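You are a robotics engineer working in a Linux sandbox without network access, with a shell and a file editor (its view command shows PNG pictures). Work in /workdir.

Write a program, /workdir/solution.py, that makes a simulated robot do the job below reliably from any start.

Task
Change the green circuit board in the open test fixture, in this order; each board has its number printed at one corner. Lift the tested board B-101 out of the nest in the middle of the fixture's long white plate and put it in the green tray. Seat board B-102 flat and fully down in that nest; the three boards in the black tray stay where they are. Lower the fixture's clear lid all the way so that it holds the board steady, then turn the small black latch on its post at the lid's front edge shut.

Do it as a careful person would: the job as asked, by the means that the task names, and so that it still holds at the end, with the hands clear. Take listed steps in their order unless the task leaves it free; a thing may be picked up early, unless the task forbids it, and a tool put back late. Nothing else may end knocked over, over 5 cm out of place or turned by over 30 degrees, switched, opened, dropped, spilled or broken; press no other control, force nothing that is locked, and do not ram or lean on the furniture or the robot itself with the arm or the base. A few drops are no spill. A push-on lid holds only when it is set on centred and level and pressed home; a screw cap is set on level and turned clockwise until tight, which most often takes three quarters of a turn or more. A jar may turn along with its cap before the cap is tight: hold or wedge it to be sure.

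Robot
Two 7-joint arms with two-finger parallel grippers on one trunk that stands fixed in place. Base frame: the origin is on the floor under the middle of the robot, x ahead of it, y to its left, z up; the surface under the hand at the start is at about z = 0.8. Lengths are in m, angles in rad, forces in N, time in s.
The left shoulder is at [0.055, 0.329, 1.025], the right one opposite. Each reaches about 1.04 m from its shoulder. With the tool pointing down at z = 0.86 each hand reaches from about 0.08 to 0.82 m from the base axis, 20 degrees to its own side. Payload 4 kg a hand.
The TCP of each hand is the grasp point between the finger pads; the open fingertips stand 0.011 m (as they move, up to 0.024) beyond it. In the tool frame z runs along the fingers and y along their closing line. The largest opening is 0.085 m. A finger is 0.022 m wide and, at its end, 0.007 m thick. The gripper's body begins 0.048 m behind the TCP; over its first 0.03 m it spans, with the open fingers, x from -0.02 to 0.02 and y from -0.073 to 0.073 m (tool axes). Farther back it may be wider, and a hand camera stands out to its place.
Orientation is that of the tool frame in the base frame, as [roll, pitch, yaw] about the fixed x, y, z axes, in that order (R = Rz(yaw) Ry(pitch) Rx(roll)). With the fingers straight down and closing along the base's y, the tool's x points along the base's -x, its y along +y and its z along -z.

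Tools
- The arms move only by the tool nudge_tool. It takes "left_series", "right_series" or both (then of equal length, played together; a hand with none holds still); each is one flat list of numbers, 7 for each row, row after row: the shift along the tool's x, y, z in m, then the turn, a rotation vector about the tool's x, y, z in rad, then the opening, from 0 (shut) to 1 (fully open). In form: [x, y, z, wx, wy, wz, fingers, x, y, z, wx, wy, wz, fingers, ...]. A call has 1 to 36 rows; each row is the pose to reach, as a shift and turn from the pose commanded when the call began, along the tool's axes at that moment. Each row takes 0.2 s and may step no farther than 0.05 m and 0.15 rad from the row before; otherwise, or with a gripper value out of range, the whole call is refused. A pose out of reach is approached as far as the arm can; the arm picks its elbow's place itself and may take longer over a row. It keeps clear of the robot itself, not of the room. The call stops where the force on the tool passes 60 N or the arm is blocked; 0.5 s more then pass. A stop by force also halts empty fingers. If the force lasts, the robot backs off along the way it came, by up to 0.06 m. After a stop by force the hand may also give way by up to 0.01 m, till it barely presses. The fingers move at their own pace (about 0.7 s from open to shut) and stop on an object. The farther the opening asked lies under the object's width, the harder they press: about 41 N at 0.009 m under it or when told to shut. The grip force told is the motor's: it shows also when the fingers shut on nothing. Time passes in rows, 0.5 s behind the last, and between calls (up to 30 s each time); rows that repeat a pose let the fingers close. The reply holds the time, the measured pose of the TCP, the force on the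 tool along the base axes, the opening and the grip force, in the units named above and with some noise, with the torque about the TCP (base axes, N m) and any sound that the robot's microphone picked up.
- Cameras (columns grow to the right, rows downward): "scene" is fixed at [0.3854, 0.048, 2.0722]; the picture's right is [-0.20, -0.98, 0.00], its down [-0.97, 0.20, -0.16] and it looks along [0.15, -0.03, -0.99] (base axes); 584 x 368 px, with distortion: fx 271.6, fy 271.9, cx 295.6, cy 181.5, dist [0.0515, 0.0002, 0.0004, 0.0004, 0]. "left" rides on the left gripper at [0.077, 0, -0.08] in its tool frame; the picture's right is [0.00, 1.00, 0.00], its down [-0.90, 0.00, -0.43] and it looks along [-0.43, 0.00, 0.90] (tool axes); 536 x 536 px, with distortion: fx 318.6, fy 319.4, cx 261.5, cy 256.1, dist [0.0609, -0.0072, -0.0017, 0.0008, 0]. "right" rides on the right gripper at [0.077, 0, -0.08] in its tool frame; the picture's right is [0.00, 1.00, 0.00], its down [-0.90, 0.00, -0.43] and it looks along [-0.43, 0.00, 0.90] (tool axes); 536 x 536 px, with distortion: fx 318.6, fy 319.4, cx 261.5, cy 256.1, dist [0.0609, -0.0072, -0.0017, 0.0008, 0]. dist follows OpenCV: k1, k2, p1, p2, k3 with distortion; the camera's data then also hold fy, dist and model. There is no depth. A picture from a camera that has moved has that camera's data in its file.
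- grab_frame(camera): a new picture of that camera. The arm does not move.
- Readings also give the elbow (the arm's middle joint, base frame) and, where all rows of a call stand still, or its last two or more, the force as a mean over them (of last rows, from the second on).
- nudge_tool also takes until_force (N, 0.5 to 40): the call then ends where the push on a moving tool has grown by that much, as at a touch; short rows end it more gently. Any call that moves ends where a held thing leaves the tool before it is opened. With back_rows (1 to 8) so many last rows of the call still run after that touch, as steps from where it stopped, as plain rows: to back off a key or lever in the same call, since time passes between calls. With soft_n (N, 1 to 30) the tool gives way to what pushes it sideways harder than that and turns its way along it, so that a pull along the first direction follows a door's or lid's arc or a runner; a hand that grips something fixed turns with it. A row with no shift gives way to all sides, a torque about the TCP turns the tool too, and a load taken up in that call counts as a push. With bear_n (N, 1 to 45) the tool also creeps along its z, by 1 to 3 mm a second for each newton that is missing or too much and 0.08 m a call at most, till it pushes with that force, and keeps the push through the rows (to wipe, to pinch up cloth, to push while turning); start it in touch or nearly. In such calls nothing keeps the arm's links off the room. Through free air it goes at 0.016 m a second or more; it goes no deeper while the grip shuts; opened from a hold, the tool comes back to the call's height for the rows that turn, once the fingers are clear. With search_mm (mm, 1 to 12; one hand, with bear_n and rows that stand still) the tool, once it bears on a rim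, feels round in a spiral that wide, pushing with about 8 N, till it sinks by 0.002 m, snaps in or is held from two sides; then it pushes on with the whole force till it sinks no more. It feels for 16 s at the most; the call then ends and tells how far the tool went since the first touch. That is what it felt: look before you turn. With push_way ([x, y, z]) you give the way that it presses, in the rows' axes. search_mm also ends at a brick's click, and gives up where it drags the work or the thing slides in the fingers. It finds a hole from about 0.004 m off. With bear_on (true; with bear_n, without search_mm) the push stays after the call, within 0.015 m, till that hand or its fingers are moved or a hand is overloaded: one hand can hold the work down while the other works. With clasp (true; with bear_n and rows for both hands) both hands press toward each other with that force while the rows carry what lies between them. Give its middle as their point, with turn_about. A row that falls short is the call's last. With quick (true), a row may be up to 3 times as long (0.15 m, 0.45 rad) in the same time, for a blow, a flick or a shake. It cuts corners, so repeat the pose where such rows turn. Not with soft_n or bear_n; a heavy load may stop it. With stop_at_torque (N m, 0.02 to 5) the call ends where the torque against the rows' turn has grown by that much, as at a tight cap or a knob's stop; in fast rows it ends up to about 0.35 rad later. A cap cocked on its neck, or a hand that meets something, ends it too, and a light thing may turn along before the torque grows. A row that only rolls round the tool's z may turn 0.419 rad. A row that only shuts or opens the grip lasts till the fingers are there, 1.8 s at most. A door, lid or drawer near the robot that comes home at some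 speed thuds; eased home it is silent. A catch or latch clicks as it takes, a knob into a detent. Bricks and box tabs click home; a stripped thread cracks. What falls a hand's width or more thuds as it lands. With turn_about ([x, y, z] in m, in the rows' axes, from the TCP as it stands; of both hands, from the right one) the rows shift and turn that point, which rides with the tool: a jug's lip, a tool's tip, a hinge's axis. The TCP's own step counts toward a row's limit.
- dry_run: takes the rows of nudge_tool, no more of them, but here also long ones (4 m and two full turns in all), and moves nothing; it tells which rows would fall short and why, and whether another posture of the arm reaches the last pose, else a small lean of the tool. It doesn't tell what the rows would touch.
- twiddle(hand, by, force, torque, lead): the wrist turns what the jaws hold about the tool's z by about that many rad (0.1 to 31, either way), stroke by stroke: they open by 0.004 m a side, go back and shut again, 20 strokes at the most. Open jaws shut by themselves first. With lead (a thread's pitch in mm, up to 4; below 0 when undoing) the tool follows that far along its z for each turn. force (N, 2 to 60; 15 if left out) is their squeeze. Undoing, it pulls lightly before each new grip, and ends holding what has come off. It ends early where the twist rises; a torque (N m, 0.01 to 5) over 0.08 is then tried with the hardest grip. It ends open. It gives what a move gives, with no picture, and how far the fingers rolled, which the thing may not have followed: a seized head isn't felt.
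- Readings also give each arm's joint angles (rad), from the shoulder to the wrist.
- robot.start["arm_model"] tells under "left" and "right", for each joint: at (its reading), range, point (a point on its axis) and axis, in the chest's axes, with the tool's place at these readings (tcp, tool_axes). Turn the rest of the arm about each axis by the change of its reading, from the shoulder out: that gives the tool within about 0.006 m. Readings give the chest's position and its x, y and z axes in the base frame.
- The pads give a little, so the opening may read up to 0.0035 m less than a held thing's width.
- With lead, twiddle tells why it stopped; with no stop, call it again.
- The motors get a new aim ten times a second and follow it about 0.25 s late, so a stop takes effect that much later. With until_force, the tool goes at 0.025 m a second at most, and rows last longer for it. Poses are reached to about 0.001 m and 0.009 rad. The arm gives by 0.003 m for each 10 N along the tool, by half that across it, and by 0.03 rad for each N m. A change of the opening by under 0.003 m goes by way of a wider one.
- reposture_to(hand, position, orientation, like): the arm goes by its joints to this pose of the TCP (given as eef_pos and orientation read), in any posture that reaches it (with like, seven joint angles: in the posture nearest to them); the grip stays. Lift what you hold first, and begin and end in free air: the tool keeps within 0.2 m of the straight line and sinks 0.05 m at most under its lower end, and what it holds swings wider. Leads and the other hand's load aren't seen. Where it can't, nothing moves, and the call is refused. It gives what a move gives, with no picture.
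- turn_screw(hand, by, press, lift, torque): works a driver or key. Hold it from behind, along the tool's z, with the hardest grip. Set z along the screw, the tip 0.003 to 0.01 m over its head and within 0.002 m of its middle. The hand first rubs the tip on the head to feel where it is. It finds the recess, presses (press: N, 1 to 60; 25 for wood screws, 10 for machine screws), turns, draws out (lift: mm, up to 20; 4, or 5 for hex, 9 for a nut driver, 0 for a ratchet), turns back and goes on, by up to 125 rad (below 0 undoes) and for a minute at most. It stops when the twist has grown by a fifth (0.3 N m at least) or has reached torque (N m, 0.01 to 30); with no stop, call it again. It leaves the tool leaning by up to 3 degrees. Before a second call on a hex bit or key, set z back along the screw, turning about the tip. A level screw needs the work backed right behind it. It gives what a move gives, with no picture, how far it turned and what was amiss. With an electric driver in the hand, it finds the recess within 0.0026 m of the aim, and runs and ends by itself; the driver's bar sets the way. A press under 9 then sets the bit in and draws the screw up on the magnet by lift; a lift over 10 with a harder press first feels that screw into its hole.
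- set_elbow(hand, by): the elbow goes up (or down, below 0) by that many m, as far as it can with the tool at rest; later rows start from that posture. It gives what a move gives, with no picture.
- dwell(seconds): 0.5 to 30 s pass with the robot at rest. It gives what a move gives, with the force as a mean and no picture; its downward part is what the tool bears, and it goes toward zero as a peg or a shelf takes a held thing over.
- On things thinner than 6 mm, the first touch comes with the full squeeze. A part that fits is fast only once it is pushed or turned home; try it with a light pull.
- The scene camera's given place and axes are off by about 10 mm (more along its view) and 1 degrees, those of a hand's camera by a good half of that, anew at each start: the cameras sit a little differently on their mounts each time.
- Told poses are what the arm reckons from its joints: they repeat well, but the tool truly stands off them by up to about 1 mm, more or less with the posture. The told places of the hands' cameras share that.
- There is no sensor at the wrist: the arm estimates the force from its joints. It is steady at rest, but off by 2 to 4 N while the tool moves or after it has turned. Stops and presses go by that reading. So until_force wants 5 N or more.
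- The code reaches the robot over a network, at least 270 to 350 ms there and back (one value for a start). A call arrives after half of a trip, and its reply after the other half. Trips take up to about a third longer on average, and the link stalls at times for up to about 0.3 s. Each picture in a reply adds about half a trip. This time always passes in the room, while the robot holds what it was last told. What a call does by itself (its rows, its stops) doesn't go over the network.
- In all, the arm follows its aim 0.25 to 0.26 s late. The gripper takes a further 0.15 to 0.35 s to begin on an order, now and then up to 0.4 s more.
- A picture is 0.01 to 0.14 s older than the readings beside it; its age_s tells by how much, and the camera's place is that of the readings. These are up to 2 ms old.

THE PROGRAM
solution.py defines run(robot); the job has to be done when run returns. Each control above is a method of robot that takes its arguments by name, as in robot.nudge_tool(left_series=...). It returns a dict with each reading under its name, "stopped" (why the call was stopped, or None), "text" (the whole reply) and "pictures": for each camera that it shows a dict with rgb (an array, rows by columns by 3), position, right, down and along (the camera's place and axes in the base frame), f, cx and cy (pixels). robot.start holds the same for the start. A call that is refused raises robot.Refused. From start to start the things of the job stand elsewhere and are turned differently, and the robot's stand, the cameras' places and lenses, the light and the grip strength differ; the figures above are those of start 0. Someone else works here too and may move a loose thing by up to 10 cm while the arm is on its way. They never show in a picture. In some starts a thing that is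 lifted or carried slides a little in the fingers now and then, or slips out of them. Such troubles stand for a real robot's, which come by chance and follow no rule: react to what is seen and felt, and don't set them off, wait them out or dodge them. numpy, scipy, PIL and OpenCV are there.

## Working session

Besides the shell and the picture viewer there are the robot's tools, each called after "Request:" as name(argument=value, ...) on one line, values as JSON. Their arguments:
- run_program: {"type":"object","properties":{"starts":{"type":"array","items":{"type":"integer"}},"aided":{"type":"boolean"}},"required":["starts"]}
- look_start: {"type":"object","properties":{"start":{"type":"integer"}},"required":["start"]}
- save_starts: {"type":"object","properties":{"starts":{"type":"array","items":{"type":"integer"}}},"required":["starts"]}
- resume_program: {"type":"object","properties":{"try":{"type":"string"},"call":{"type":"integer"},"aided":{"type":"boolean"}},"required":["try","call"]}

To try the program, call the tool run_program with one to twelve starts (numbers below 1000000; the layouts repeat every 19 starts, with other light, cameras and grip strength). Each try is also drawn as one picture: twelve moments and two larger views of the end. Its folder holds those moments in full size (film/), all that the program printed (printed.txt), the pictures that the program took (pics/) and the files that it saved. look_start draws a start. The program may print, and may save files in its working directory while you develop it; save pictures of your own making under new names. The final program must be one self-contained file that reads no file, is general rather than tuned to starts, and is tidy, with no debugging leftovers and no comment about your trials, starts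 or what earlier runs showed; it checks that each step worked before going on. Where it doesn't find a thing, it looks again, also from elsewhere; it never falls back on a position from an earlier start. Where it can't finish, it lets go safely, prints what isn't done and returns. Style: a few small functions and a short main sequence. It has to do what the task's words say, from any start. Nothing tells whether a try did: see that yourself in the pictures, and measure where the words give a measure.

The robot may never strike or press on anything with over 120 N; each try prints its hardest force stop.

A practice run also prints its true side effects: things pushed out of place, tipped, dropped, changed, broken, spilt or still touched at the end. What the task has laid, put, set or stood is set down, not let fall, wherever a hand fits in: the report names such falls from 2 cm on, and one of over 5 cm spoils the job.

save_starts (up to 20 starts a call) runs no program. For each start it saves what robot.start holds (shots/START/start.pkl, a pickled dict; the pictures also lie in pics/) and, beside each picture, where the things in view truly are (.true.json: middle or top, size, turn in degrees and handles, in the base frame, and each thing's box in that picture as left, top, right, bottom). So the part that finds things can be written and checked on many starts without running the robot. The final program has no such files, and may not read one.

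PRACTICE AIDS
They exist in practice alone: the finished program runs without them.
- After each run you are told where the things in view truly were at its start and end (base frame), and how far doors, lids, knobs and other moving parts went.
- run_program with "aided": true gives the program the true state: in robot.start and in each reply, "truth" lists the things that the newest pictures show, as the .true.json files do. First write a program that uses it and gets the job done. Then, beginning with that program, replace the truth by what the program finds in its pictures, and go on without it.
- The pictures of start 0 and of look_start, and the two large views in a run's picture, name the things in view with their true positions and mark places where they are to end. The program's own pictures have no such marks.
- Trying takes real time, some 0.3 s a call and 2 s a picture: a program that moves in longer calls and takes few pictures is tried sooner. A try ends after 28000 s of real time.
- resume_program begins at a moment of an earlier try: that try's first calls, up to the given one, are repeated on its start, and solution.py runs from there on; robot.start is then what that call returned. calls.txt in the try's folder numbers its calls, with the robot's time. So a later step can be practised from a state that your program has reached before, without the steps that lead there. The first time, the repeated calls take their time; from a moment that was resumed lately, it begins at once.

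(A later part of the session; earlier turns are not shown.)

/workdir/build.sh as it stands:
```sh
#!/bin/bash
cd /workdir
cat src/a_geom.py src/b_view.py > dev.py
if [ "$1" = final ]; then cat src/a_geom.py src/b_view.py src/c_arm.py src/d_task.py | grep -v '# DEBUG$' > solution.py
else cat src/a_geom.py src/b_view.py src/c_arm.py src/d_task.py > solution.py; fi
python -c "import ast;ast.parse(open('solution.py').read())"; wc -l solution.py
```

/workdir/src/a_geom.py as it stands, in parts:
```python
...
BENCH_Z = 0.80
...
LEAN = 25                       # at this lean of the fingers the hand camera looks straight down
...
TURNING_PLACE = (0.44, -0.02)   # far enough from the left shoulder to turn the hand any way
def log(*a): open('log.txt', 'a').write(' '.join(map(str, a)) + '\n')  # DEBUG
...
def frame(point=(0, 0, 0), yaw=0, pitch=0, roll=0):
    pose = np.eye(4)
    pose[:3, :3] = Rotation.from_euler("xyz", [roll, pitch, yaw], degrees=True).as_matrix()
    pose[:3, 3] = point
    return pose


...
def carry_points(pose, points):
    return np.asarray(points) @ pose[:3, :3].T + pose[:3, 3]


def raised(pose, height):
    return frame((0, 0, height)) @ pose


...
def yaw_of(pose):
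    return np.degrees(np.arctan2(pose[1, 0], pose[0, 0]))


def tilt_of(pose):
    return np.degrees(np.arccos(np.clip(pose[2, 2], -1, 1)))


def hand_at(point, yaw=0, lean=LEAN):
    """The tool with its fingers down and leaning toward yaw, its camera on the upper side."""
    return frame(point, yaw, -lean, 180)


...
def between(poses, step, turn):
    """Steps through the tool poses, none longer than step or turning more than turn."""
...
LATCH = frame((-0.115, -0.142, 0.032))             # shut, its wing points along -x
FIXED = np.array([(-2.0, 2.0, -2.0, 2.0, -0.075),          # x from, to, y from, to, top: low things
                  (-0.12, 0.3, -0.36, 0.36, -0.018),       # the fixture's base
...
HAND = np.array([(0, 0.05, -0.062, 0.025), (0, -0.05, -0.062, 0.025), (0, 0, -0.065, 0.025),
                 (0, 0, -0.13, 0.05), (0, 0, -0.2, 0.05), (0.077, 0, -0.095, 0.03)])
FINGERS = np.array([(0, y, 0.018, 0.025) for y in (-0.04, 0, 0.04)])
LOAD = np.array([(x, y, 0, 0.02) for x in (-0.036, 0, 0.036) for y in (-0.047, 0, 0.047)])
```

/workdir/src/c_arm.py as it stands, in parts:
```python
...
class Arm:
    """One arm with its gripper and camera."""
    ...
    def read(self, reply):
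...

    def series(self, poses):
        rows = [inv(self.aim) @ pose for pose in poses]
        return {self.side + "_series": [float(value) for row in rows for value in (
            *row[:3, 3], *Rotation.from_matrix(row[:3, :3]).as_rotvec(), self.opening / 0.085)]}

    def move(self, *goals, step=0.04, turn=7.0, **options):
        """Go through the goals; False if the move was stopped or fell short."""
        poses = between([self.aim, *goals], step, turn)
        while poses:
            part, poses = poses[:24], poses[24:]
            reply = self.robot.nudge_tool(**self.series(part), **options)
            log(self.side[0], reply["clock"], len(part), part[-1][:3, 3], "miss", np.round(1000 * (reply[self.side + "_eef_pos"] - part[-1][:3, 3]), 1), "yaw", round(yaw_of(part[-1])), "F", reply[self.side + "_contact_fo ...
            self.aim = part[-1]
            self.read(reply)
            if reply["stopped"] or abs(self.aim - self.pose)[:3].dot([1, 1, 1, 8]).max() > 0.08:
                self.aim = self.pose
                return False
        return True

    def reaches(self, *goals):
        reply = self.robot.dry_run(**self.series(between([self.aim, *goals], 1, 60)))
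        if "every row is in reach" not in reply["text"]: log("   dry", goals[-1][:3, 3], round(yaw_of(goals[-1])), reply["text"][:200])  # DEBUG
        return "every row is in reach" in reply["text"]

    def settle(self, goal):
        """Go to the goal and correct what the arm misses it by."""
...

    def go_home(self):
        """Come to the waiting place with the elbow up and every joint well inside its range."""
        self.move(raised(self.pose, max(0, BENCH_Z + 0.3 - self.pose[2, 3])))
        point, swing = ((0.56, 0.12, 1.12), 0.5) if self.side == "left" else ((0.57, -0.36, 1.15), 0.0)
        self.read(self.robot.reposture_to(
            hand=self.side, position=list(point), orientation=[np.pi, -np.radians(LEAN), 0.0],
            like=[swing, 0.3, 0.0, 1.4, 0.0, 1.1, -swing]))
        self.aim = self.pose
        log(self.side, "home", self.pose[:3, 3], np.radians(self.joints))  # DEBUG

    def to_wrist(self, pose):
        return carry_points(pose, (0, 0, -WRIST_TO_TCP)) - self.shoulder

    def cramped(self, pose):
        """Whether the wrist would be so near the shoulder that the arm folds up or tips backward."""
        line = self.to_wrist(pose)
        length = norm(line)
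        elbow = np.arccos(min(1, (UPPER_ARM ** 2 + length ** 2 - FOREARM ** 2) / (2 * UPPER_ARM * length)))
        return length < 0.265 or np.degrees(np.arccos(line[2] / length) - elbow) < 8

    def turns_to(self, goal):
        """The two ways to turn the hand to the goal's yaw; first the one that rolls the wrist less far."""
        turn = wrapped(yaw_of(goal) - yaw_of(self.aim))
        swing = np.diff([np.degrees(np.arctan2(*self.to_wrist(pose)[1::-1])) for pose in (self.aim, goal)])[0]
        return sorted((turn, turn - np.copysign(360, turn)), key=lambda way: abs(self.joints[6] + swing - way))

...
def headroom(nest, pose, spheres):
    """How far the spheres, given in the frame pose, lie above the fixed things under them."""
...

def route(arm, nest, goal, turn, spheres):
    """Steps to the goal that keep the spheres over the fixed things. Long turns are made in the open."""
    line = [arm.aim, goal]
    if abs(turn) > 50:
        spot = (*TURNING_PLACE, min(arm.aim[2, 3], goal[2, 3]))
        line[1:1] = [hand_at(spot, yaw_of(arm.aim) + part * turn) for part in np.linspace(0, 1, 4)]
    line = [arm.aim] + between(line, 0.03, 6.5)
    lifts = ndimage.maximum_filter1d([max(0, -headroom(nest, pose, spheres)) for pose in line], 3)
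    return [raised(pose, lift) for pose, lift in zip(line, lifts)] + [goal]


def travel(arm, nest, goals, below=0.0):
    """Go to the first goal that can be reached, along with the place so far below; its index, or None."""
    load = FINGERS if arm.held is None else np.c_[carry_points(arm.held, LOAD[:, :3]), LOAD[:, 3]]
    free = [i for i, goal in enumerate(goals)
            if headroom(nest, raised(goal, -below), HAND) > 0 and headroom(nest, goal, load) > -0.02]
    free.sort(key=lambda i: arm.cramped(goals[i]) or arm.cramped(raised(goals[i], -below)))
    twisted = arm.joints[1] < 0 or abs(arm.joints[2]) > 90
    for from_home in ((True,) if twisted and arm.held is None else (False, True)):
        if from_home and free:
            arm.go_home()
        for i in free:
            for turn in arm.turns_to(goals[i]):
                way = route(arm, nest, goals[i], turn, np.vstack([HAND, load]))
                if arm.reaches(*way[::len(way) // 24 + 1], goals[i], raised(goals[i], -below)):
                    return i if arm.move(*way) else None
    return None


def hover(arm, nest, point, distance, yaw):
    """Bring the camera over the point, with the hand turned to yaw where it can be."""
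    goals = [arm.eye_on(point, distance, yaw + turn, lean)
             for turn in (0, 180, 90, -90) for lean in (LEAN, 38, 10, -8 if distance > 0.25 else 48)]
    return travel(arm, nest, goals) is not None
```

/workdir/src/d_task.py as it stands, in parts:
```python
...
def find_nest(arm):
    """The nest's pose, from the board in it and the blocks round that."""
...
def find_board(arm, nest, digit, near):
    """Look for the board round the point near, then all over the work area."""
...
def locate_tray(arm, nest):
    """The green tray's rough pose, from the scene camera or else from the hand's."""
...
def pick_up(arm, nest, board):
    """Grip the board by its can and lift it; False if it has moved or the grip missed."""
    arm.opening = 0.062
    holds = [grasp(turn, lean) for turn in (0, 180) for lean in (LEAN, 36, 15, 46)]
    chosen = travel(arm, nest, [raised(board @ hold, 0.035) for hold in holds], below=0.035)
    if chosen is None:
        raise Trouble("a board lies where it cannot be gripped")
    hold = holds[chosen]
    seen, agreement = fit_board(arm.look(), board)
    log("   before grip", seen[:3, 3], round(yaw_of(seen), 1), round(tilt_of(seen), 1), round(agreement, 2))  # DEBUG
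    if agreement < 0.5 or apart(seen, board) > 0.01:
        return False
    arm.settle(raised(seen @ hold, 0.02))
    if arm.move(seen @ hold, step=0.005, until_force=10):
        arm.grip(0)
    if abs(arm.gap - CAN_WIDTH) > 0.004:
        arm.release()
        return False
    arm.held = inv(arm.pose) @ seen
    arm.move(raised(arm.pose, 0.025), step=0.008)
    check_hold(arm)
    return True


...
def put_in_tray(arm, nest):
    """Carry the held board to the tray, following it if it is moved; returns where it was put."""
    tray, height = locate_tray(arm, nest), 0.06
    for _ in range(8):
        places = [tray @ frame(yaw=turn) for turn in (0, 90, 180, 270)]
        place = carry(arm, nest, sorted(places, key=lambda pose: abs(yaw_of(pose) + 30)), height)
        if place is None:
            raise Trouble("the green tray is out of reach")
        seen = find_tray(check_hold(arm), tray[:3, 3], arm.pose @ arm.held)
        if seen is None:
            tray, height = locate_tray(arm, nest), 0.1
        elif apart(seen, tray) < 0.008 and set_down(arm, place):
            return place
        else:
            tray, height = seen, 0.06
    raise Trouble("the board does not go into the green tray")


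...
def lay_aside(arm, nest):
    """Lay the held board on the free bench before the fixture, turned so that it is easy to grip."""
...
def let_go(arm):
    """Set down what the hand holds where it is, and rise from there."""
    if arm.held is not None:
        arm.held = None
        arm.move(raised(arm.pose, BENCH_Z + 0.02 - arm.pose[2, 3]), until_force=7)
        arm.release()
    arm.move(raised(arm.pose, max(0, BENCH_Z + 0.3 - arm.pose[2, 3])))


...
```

View /workdir/runs/010_start14/film.png

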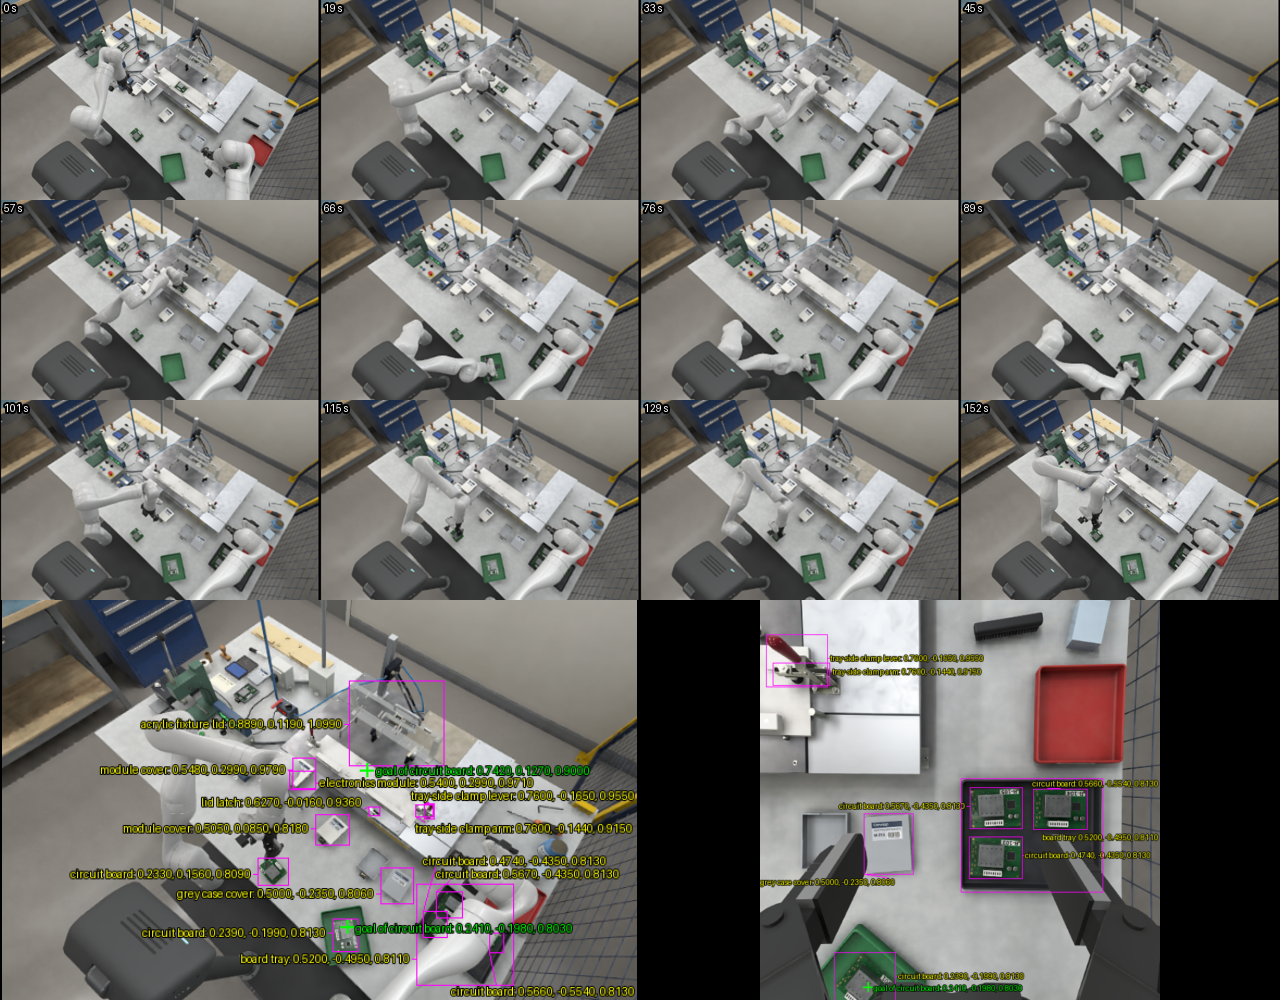

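```bash
cd /workdir && cat > src/d_exp3.py <<'E'

def run(robot):
    np.set_printoptions(precision=2, suppress=True, linewidth=250, legacy="1.25")
    rep = robot.dwell(seconds=0.5)
    import pickle
    robot.start = dict(robot.start); 
    class R: pass
    for k in rep: robot.start.setdefault(k, rep[k])
    print(list(robot.start))
    if "arm_model" not in robot.start:
        robot.start["arm_model"] = {"left": {"point": [0, (0.055, 0.328, 0)]}}
    L = Arm(robot, "left"); L.opening = 0
    nest = frame((0.742, 0.127, 0.9))
    def show(tag): print(tag, L.pose[:3, 3], round(yaw_of(L.pose)), np.radians(L.joints))
    def elbow():
        r = robot.set_elbow(hand="left", by=0.4); before = L.pose; L.read(r); print("   elbow", r["clock"], r["left_elbow"], 1000 * (L.pose - before)[:3, 3], r["stopped"], r["text"][-200:].replace("\n", " ")); show("   after")
    def dry(tag):
        goal = hand_at((0.7428, 0.1371, 0.9556))
        for turn in L.turns_to(goal):
            way = route(L, nest, goal, turn, HAND)
            r = robot.dry_run(**L.series(between([L.aim, *way[::len(way) // 24 + 1], goal], 1, 60)))
            print("  dry", tag, round(turn), r["text"][:220])
    show("start"); dry("a")
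    elbow(); dry("b")
    L.move(hand_at((*TURNING_PLACE, 0.88), 174)); show("turning place"); dry("c")
    elbow(); dry("d")
    for yaw in (220, 270, 320, 360):
        L.move(hand_at((*TURNING_PLACE, 0.88), yaw)); show("turned"); dry("e")
        elbow(); dry("f")
E
cat src/a_geom.py src/b_view.py src/c_arm.py src/d_exp3.py > solution.py
```

```text
(no output)
```

Request:
resume_program(try="010_start14", call=81)

```text
start 14: the program ran to its end; ended at 164 s after 37 calls; force stops 0; side effects: board is still touched; picture: runs/011_start14/film.png
truly, at the start (base frame, m): circuit board middle [0.742, 0.127, 0.909], turned 90.0 degrees; green tray top [0.241, -0.198, 0.803], turned 140.0 degrees; circuit board middle [0.234, 0.154, 0.809], turned -95.0 degrees; board nest top [0.742, 0.127, 0.9], turned 90.0 degrees; acrylic fixture lid middle [0.889, 0.119, 1.099], turned to 72.0 degrees (shut 0.0, open 72.0); lid latch middle [0.627, -0.016, 0.936], turned to 90.0 degrees (shut 0.0, open 90.0); module cover middle [0.548, 0.299, 0.979], turned 90.0 degrees; electronics module middle [0.54, 0.299, 0.971], turned 90.0 degrees; circuit board middle [0.474, -0.435, 0.813], turned 87.0 degrees; module cover middle [0.52, 0.435, 0.818], turned 93.0 degrees; grey case cover middle [0.5, -0.235, 0.806], turned 94.0 degrees; programming plug middle [0.45, 0.545, 0.847], turned 90.0 degrees; electronics module middle [0.512, 0.435, 0.81], turned 93.0 degrees; pass tray middle [0.241, -0.198, 0.811], turned 140.0 degrees; circuit board middle [0.567, -0.435, 0.813], turned 93.0 degrees; board tray middle [0.52, -0.495, 0.811], turned 90.0 degrees
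truly, at the end (base frame, m): circuit board middle [0.239, -0.199, 0.813], turned 51.0 degrees; green tray top [0.241, -0.198, 0.803], turned 140.0 degrees; circuit board middle [0.439, -0.03, 0.858], turned 90.0 degrees; board nest top [0.742, 0.127, 0.9], turned 90.0 degrees; acrylic fixture lid middle [0.889, 0.119, 1.099], turned to 72.0 degrees (shut 0.0, open 72.0); lid latch middle [0.627, -0.016, 0.936], turned to 90.0 degrees (shut 0.0, open 90.0); module cover middle [0.505, 0.085, 0.818], turned 86.0 degrees; grey module case middle [0.497, -0.12, 0.807], turned 90.0 degrees; grey case cover middle [0.5, -0.235, 0.806], turned 94.0 degrees; pass tray middle [0.241, -0.198, 0.811], turned 140.0 degrees; white nest plate middle [0.742, 0.113, 0.9], turned 90.0 degrees; tray-side clamp lever middle [0.76, -0.165, 0.955], turned to -0.0 degrees (shut 0.0, open 58.0); tray-side clamp arm middle [0.76, -0.144, 0.915], turned to 0.0 degrees (shut 0.0, open 90.0); electronics module middle [0.54, 0.299, 0.971], turned 90.0 degrees; circuit board middle [0.567, -0.435, 0.813], turned 93.0 degrees; module cover middle [0.548, 0.299, 0.979], turned 90.0 degrees
truly, parts that move: acrylic fixture lid turns from 0 (shut) to 72 (open) degrees: 72 at the start, 72 to 72 on the way, 72 at the end; lid latch turns from 0 (shut) to 90 (open) degrees: 90 at the start, 90 to 90 on the way, 90 at the end; tray-side clamp lever turns from 0 (shut) to 58 (open) degrees: -0 at the start, -0 to -0 on the way, -0 at the end; tray-side clamp arm turns from 0 (shut) to 90 (open) degrees: 0 at the start, 0 to 0 on the way, 0 at the end; sprung pressure fingers slides from 0 (shut) to 3 (open) mm: -0 at the start, -0 to -0 on the way, -0 at the end; console-side clamp lever turns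 from 0 (shut) to 58 (open) degrees: -0 at the start, -0 to -0 on the way, -0 at the end; console-side clamp arm turns from 0 (shut) to 90 (open) degrees: 0 at the start, 0 to 0 on the way, 0 at the end
02  0.88] -140 [ 0.48  0.74 -0.03  1.41 -0.41  1.18  2.13]
  dry e 140 every row is in reach
  dry e -220 left hand would fall short: row 9, 10, 11, 12 (row 9: joint 6, 7 at its end (1 is at the shoulder); short by 0.002 m and 0.349 rad; another posture of the arm reaches the last pose)
   elbow 145.3 [0.315, 0.2022, 1.3341] [-0.1 -0.3 -0.3] None  angles: [-0.175, 0.162, -0.11, 1.442, -0.016, 1.103, 0.073] right_elbow: [0.125, -0.3471, 1.4399] chest position: [0.0001, 0.0, 1.0249] chest axes: [[1.0, 0.0, 0.0], [0.0, 1.0, 0.0], [0.0, 0.0, 1.0]]
   after [ 0.44 -0.02  0.88] -140 [ 0.48  0.75 -0.03  1.41 -0.41  1.18  2.13]
  dry f 140 every row is in reach
  dry f -220 left hand would fall short: row 9, 10, 11, 12 (row 9: joint 6, 7 at its end (1 is at the shoulder); short by 0.002 m and 0.349 rad; another posture of the arm reaches the last pose)
turned [ 0.44 -0.02  0.88] -90 [ 0.58  0.54  0.09  1.83 -0.72  0.68  1.61]
  dry e 90 every row is in reach
  dry e -270 every row is in reach
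   elbow 150.4 [0.244, 0.215, 1.3849] [ 0.1  0.  -0.2] None  angles: [-0.175, 0.162, -0.11, 1.442, -0.016, 1.103, 0.073] right_elbow: [0.125, -0.3471, 1.4399] chest position: [0.0001, 0.0, 1.0249] chest axes: [[1.0, 0.0, 0.0], [0.0, 1.0, 0.0], [0.0, 0.0, 1.0]]
   after [ 0.44 -0.02  0.88] -90 [ 0.58  0.54  0.09  1.82 -0.72  0.68  1.61]
  dry f 90 every row is in reach
  dry f -270 every row is in reach
turned [ 0.44 -0.02  0.88] -40 [ 1.14  0.48  0.53  2.01 -0.76  0.33  0.65]
  dry e 40 every row is in reach
  dry e -320 every row is in reach
   elbow 156.1 [0.1651, 0.171, 1.3999] [ 0.6  0.6 -0.6] None  angles: [-0.175, 0.161, -0.11, 1.442, -0.016, 1.103, 0.073] right_elbow: [0.125, -0.3471, 1.4399] chest position: [0.0001, 0.0, 1.0249] chest axes: [[1.0, 0.0, 0.0], [0.0, 1.0, 0.0], [0.0, 0.0, 1.0]]
   after [ 0.44 -0.02  0.88] -40 [ 1.02  0.46  0.36  2.01 -0.54  0.28  0.46]
  dry f 40 every row is in reach
  dry f -320 every row is in reach
turned [ 0.44 -0.02  0.88] 0 [ 1.6   0.71  1.01  1.87 -0.52  0.56 -0.42]
  dry e 0 every row is in reach
  dry e -360 every row is in reach
   elbow 162.9 [0.1662, 0.146, 1.3879] [-0.2  0.2 -0.9] None  angles: [-0.175, 0.161, -0.11, 1.442, -0.016, 1.103, 0.073] right_elbow: [0.125, -0.3471, 1.4399] chest position: [0.0001, 0.0, 1.0249] chest axes: [[1.0, 0.0, 0.0], [0.0, 1.0, 0.0], [0.0, 0.0, 1.0]]
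   after [ 0.44 -0.02  0.88] 0 [ 1.07  0.53  0.18  1.85  0.5   0.55 -1.34]
  dry f 0 every row is in reach
  dry f -360 every row is in reach
```

```bash
cd /workdir && cut -c1-200 runs/011_start14/printed.txt | head -24 | sed 's/angles:.*//'
```

```text
['stopped', 'text', 'clock', 'left_eef_pos', 'left_orientation', 'left_contact_force', 'left_wrist_torque', 'left_finger_gap', 'left_grip_force', 'left_joint angles', 'left_elbow', 'right_eef_pos', 'r
start [0.23 0.14 0.86] 174 [-0.21  0.92 -1.29  2.07  0.58  1.12  1.84]
  dry a 186 left hand would fall short: row 14, 15, 16, 17, 18, 19 (row 14: joint 6, 7 at its end (1 is at the shoulder); short by 0.002 m and 1.693 rad; another posture of the arm reaches the last po
  dry a -174 left hand would fall short: row 9, 10, 11, 12, 13, 14, 15, 16, 17, 18 (row 9: joint 6, 7 at its end (1 is at the shoulder); short by 0.002 m and 0.349 rad; another posture of the arm reac
   elbow 135.4 [0.235, 0.25, 1.399] [0.  0.3 0.1] None  
   after [0.23 0.14 0.86] 174 [ 0.46  0.48 -0.15  2.1  -0.17  0.96  2.76]
  dry b 186 left hand would fall short: row 14, 15, 16, 17, 18, 19 (row 14: joint 6, 7 at its end (1 is at the shoulder); short by 0.002 m and 1.693 rad; another posture of the arm reaches the last po
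  dry b -174 left hand would fall short: row 9, 10, 11, 12, 13, 14, 15, 16, 17, 18 (row 9: joint 6, 7 at its end (1 is at the shoulder); short by 0.002 m and 0.349 rad; another posture of the arm reac
turning place [ 0.44 -0.02  0.88] 174 [ 0.56  0.93 -0.14  1.04 -0.12  1.55  2.61]
  dry c 186 left hand would fall short: row 17, 18, 19, 20, 21, 22, 23, 24 (row 17: joint 6, 7 at its end (1 is at the shoulder); short by 0.01 m and 1.815 rad; another posture of the arm reaches the 
  dry c -174 left hand would fall short: row 8, 9, 10, 11, 12, 13, 14, 15, 16, 17, 18, 19, 20, 21, 22 (row 8: joint 6, 7 at its end (1 is at the shoulder); short by 0.001 m and 0.157 rad; another post
   elbow 140.4 [0.347, 0.1579, 1.2799] [-0.1  0.5  0. ] None  
   after [ 0.44 -0.02  0.88] 174 [ 0.56  0.92 -0.14  1.04 -0.12  1.55  2.61]
  dry d 186 left hand would fall short: row 17, 18, 19, 20, 21, 22, 23, 24 (row 17: joint 6, 7 at its end (1 is at the shoulder); short by 0.01 m and 1.815 rad; another posture of the arm reaches the 
  dry d -174 left hand would fall short: row 8, 9, 10, 11, 12, 13, 14, 15, 16, 17, 18, 19, 20, 21, 22 (row 8: joint 6, 7 at its end (1 is at the shoulder); short by 0.001 m and 0.157 rad; another post
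turned [ 0.44 -0.02  0.88] -140 [ 0.48  0.74 -0.03  1.41 -0.41  1.18  2.13]
  dry e 140 every row is in reach
  dry e -220 left hand would fall short: row 9, 10, 11, 12 (row 9: joint 6, 7 at its end (1 is at the shoulder); short by 0.002 m and 0.349 rad; another posture of the arm reaches the last pose)
   elbow 145.3 [0.315, 0.2022, 1.3341] [-0.1 -0.3 -0.3] None  
   after [ 0.44 -0.02  0.88] -140 [ 0.48  0.75 -0.03  1.41 -0.41  1.18  2.13]
  dry f 140 every row is in reach
  dry f -220 left hand would fall short: row 9, 10, 11, 12 (row 9: joint 6, 7 at its end (1 is at the shoulder); short by 0.002 m and 0.349 rad; another posture of the arm reaches the last pose)
turned [ 0.44 -0.02  0.88] -90 [ 0.58  0.54  0.09  1.83 -0.72  0.68  1.61]
  dry e 90 every row is in reach
```

```bash
cd /workdir && python - <<'E'
import re
p='src/c_arm.py'; s=open(p).read()
old=s[s.index("    def series(self, poses):"):s.index("    def move(self")]
new='''    def series(self, poses):
        """The poses as the rows of a call. Their rotation vectors go on smoothly past half a turn."""
        rows, turn = [], np.zeros(3)
        for step in inv(self.aim) @ poses:
            short = Rotation.from_matrix(step[:3, :3]).as_rotvec()
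            turn = min(short, short * (1 - 2 * np.pi / (norm(short) + 1e-9)), key=lambda way: norm(way - turn))
            rows += [*step[:3, 3], *turn, self.opening / 0.085]
        return {self.side + "_series": [float(value) for value in rows]}

'''
s=s.replace(old,new); open(p,'w').write(s)
p='src/d_exp3.py'; s=open(p).read()
s=s[:s.index("    elbow(); dry(\"b\")")]+'''    for yaw in (220, 270, 320, 360):
        L.move(hand_at((*TURNING_PLACE, 0.88), yaw)); show("turned"); dry("e")
'''
s=s.replace("    print(list(robot.start))\n","")
open(p,'w').write(s)
E
cat src/a_geom.py src/b_view.py src/c_arm.py src/d_exp3.py > solution.py
```

```text
(no output)
```

Request:
resume_program(try="010_start14", call=81)

```text
start 14: the program ran to its end; ended at 145 s after 16 calls; force stops 0; side effects: board is still touched; picture: runs/012_start14/film.png
truly, at the start (base frame, m): circuit board middle [0.742, 0.127, 0.909], turned 90.0 degrees; green tray top [0.241, -0.198, 0.803], turned 140.0 degrees; circuit board middle [0.234, 0.154, 0.809], turned -95.0 degrees; board nest top [0.742, 0.127, 0.9], turned 90.0 degrees; acrylic fixture lid middle [0.889, 0.119, 1.099], turned to 72.0 degrees (shut 0.0, open 72.0); lid latch middle [0.627, -0.016, 0.936], turned to 90.0 degrees (shut 0.0, open 90.0); module cover middle [0.548, 0.299, 0.979], turned 90.0 degrees; electronics module middle [0.54, 0.299, 0.971], turned 90.0 degrees; circuit board middle [0.474, -0.435, 0.813], turned 87.0 degrees; module cover middle [0.52, 0.435, 0.818], turned 93.0 degrees; grey case cover middle [0.5, -0.235, 0.806], turned 94.0 degrees; programming plug middle [0.45, 0.545, 0.847], turned 90.0 degrees; electronics module middle [0.512, 0.435, 0.81],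 turned 93.0 degrees; pass tray middle [0.241, -0.198, 0.811], turned 140.0 degrees; circuit board middle [0.567, -0.435, 0.813], turned 93.0 degrees; board tray middle [0.52, -0.495, 0.811], turned 90.0 degrees
truly, at the end (base frame, m): circuit board middle [0.239, -0.199, 0.813], turned 51.0 degrees; green tray top [0.241, -0.198, 0.803], turned 140.0 degrees; circuit board middle [0.44, -0.03, 0.859], turned 90.0 degrees; board nest top [0.742, 0.127, 0.9], turned 90.0 degrees; acrylic fixture lid middle [0.889, 0.119, 1.099], turned to 72.0 degrees (shut 0.0, open 72.0); lid latch middle [0.627, -0.016, 0.936], turned to 90.0 degrees (shut 0.0, open 90.0); module cover middle [0.505, 0.085, 0.818], turned 86.0 degrees; grey module case middle [0.497, -0.12, 0.807], turned 90.0 degrees; grey case cover middle [0.5, -0.235, 0.806], turned 94.0 degrees; pass tray middle [0.241, -0.198, 0.811], turned 140.0 degrees; white nest plate middle [0.742, 0.113, 0.9], turned 90.0 degrees; tray-side clamp lever middle [0.76, -0.165, 0.955], turned to -0.0 degrees (shut 0.0, open 58.0); tray-side clamp arm middle [0.76, -0.144, 0.915], turned to 0.0 degrees (shut 0.0, open 90.0); electronics module middle [0.54, 0.299, 0.971], turned 90.0 degrees; circuit board middle [0.567, -0.435, 0.813], turned 93.0 degrees; module cover middle [0.548, 0.299, 0.979], turned 90.0 degrees
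truly, parts that move: acrylic fixture lid turns from 0 (shut) to 72 (open) degrees: 72 at the start, 72 to 72 on the way, 72 at the end; lid latch turns from 0 (shut) to 90 (open) degrees: 90 at the start, 90 to 90 on the way, 90 at the end; tray-side clamp lever turns from 0 (shut) to 58 (open) degrees: -0 at the start, -0 to -0 on the way, -0 at the end; tray-side clamp arm turns from 0 (shut) to 90 (open) degrees: 0 at the start, 0 to 0 on the way, 0 at the end
start [0.23 0.14 0.85] 174 [-0.21  0.92 -1.29  2.07  0.58  1.12  1.84]
  dry a 186 every row is in reach
  dry a -174 left hand would fall short: row 9, 10, 11, 12, 13, 14, 15, 16, 17, 18 (row 9: joint 6, 7 at its end (1 is at the shoulder); short by 0.002 m and 0.349 rad; another posture of the arm reaches the last pose)
turned [ 0.44 -0.02  0.88] -140 [ 0.01  1.01 -1.05  1.38  0.42  1.18  1.49]
  dry e 140 every row is in reach
  dry e -220 left hand would fall short: row 9, 10, 11, 12, 13, 14, 15, 16, 17, 18 (row 9: joint 6, 7 at its end (1 is at the shoulder); short by 0.002 m and 0.349 rad; another posture of the arm reaches the last pose)
turned [ 0.44 -0.02  0.88] -90 [-0.02  0.71 -0.84  1.81  0.29  0.55  0.74]
  dry e 90 every row is in reach
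  dry e -270 left hand would fall short: row 11, 12, 13, 14, 15, 16, 17, 18, 19, 20 (row 11: joint 6, 7 at its end (1 is at the shoulder); short by 0.002 m and 0.279 rad; another posture of the arm reaches the last pose)
turned [ 0.44 -0.02  0.88] -40 [ 0.73  0.45 -0.04  2.    0.2   0.25 -0.24]
  dry e 40 every row is in reach
  dry e -320 left hand would fall short: row 14, 15, 16, 17, 18, 19, 20, 21, 22, 23 (row 14: joint 6, 7 at its end (1 is at the shoulder); short by 0.001 m and 0.332 rad; another posture of the arm reaches the last pose)
turned [ 0.44 -0.02  0.88] 0 [ 1.32  0.56  0.54  1.87  0.12  0.49 -1.  ]
  dry e 0 every row is in reach
  dry e -360 left hand would fall short: row 12, 13, 14, 15, 16 (row 12: joint 6, 7 at its end (1 is at the shoulder); short by 0.002 m and 0.192 rad; another posture of the arm reaches the last pose)
```

```bash
cd /workdir && python - <<'E'
p='src/c_arm.py'; s=open(p).read()
old=s[s.index("def route("):s.index("def hover(")]
new='''def route(arm, nest, goal, turn, spheres):
    """Steps to the goal that keep the spheres just over the fixed things.

    Long turns are made in the open, and a board goes on and off the fixture by the lane before the nest.
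    """
    low = min(arm.aim[2, 3], goal[2, 3])
    stops = [hand_at((*TURNING_PLACE, low), yaw_of(arm.aim) + part * turn)
             for part in np.linspace(0, 1, 4) if abs(turn) > 50]
    leaves, enters = ((inv(nest) @ pose)[0, 3] > -0.2 for pose in (arm.aim, goal))
    if arm.held is not None and leaves != enters:
        level = goal if enters else hand_at((0, 0, 0), yaw_of(arm.aim))
        lane = [frame(np.r_[point[:2], low] - level[:3, 3]) @ level for point in carry_points(nest, LANE)]
        stops = stops + lane if enters else lane[::-1] + stops
    line = [arm.aim] + between([arm.aim, *stops, goal], 0.03, 6.5)
    lifts = ndimage.maximum_filter1d([max(0, -headroom(nest, pose, spheres)) for pose in line], 3)
    return [raised(pose, lift) for pose, lift in zip(line, lifts)] + [goal]


def travel(arm, nest, goals, below=0.0):
    """Go to the first goal that can be reached, along with the place so far below; its index, or None."""
    empty = arm.held is None
    load = FINGERS if empty else np.c_[carry_points(arm.held, LOAD[:, :3]), LOAD[:, 3]]
    free = [i for i, goal in enumerate(goals)
            if headroom(nest, raised(goal, -below), HAND) > 0 and headroom(nest, goal, load) > -0.02]
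    free.sort(key=lambda i: arm.cramped(goals[i]) or arm.cramped(raised(goals[i], -below)))
    twisted = arm.joints[1] < 0 or abs(arm.joints[2]) > 90
    for from_home in [False] if not (empty and free) else [True] if twisted else [False, True]:
        if from_home:
            arm.go_home()
        for i in free:
            for turn in arm.turns_to(goals[i]):
                way = route(arm, nest, goals[i], turn, np.vstack([HAND, load]))
                if arm.reaches(*way[::len(way) // 24 + 1], goals[i], raised(goals[i], -below)):
                    return i if arm.move(*way) else None
    return None


'''
s=s.replace(old,new)
old=s[s.index("    def go_home"):s.index("    def to_wrist")]
new='''    def go_home(self):
        """Come to the waiting place with the elbow up and every joint well inside its range."""
        point, swing = ((0.56, 0.12, 1.12), 0.5) if self.side == "left" else ((0.57, -0.36, 1.15), 0.0)
        self.rise()
        try:
            self.read(self.robot.reposture_to(
                hand=self.side, position=list(point), orientation=[np.pi, -np.radians(LEAN), 0.0],
                like=[swing, 0.3, 0.0, 1.4, 0.0, 1.1, -swing]))
            self.aim = self.pose
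        except self.robot.Refused:
            log("   reposture refused")  # DEBUG
            home = hand_at(point)
            turn = self.turns_to(home)[0]
            self.move(*[hand_at(point, part * -turn) for part in np.linspace(1, 0, 4)])
        log(self.side, "home", self.pose[:3, 3], np.radians(self.joints))  # DEBUG

'''
s=s.replace(old,new)
s=s.replace('''    def go_home(self):''','''    def rise(self):
        self.move(raised(self.pose, max(0, BENCH_Z + 0.3 - self.pose[2, 3])))

    def go_home(self):''')
open(p,'w').write(s)
p='src/a_geom.py'; s=open(p).read()
s=s.replace('''FIXED = np.array([(-2.0''','''LANE = [(-0.33, -0.025, 0), (-0.18, -0.025, 0)]    # leads to the nest between the stand and the latch
FIXED = np.array([(-2.0''')
open(p,'w').write(s)
p='src/d_task.py'; s=open(p).read()
s=s.replace("    arm.move(raised(arm.pose, max(0, BENCH_Z + 0.3 - arm.pose[2, 3])))","    arm.rise()")
s=s.replace("tray, height = locate_tray(arm, nest), 0.06","tray, height = locate_tray(arm, nest), 0.045").replace("tray, height = seen, 0.06","tray, height = seen, 0.045")
s=s.replace("    arm.settle(raised(seen @ hold, 0.02))","    arm.settle(seen @ raised(hold, 0.02))")
open(p,'w').write(s)
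E
cat > src/d_drop.py <<'E'


def run(robot):
    import random
    np.set_printoptions(precision=4, suppress=True, linewidth=250, legacy="1.25")
    left, right = Arm(robot, "left"), Arm(robot, "right")
    right.go_home(); left.go_home()
    nest = find_nest(left)
    random.seed(int(1e6 * left.mount[0, 3]))
    np.savez("cal.npz", mount=left.mount, nest=nest)
    def truth():
        r = robot.grab_frame(camera="scene")
        return [(t["centre"], t["yaw"], t["tilt"]) for t in r["truth"]["things"] if t["name"] == "circuit board" and t["centre"][1] > nest[1, 3] - 0.5] if isinstance(r["truth"], dict) else [(t["centre"], t["yaw"], t["tilt"]) for t in r["truth"] if t["name"] == "circuit board" and t["centre"][1] > nest[1, 3] - 0.5]
    near = nest[:3, 3]
    tray = locate_tray(left, nest)
    try:
      for n in range(12):
        left.opening = 0.085
        t0 = robot.dwell(seconds=0.5)["clock"]
        board = find_board(left, nest, 1, near)
        print("   found after", round(robot.dwell(seconds=0.5)["clock"] - t0), "s", board[:3, 3], round(yaw_of(board)), round(tilt_of(board)))
        near = board[:3, 3]
        try:
            if not pick_up(left, nest, board):
                print("   missed"); continue
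            if abs(yaw_of(inv(left.held))) > 90:
                near = lay_aside(left, nest)[:3, 3]; print("   laid aside"); continue
            up = random.random() < 0.5
            ends = [raised(nest, 0.025), raised(frame(tray[:3, 3], -30), 0.045)]
            if up: ends = ends[::-1]
            if travel(left, nest, [ends[0] @ inv(left.held)]) is None: print("   no travel")
            load = np.c_[carry_points(left.held, LOAD[:, :3]), LOAD[:, 3]]
            goal = ends[1] @ inv(left.held)
            way = route(left, nest, goal, left.turns_to(goal)[0], np.vstack([HAND, load]))[:24]
            xs = np.array([(inv(nest) @ w @ left.held)[0, 3] for w in way])
            want = random.uniform(*RANGE)
            k = int(abs(xs - want).argmin())
            way = way[:k + 2]
            rows = left.series(way)["left_series"]
            for i in range(max(0, k - 1), len(way)): rows[7 * i + 6] = 0.73
            at = (inv(nest) @ way[min(k, len(way) - 1)] @ left.held)[:3, 3]
            left.held = None; left.opening = 0.062; left.aim = way[-1]
            left.read(robot.nudge_tool(left_series=rows))
            near = left.pose[:3, 3] - (0, 0, 0.06)
            left.move(raised(left.pose, 0.1))
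            log("DROP", n)
            print("drop", "up" if up else "down", at, truth())
        except Slipped:
            print("   slipped"); near = left.pose[:3, 3] - (0, 0, 0.06)
    except Trouble as e:
        print(e)
RANGE = (-0.36, -0.03)
E
./build.sh; cat src/d_drop.py >> solution.py
```

```text
843 solution.py
```

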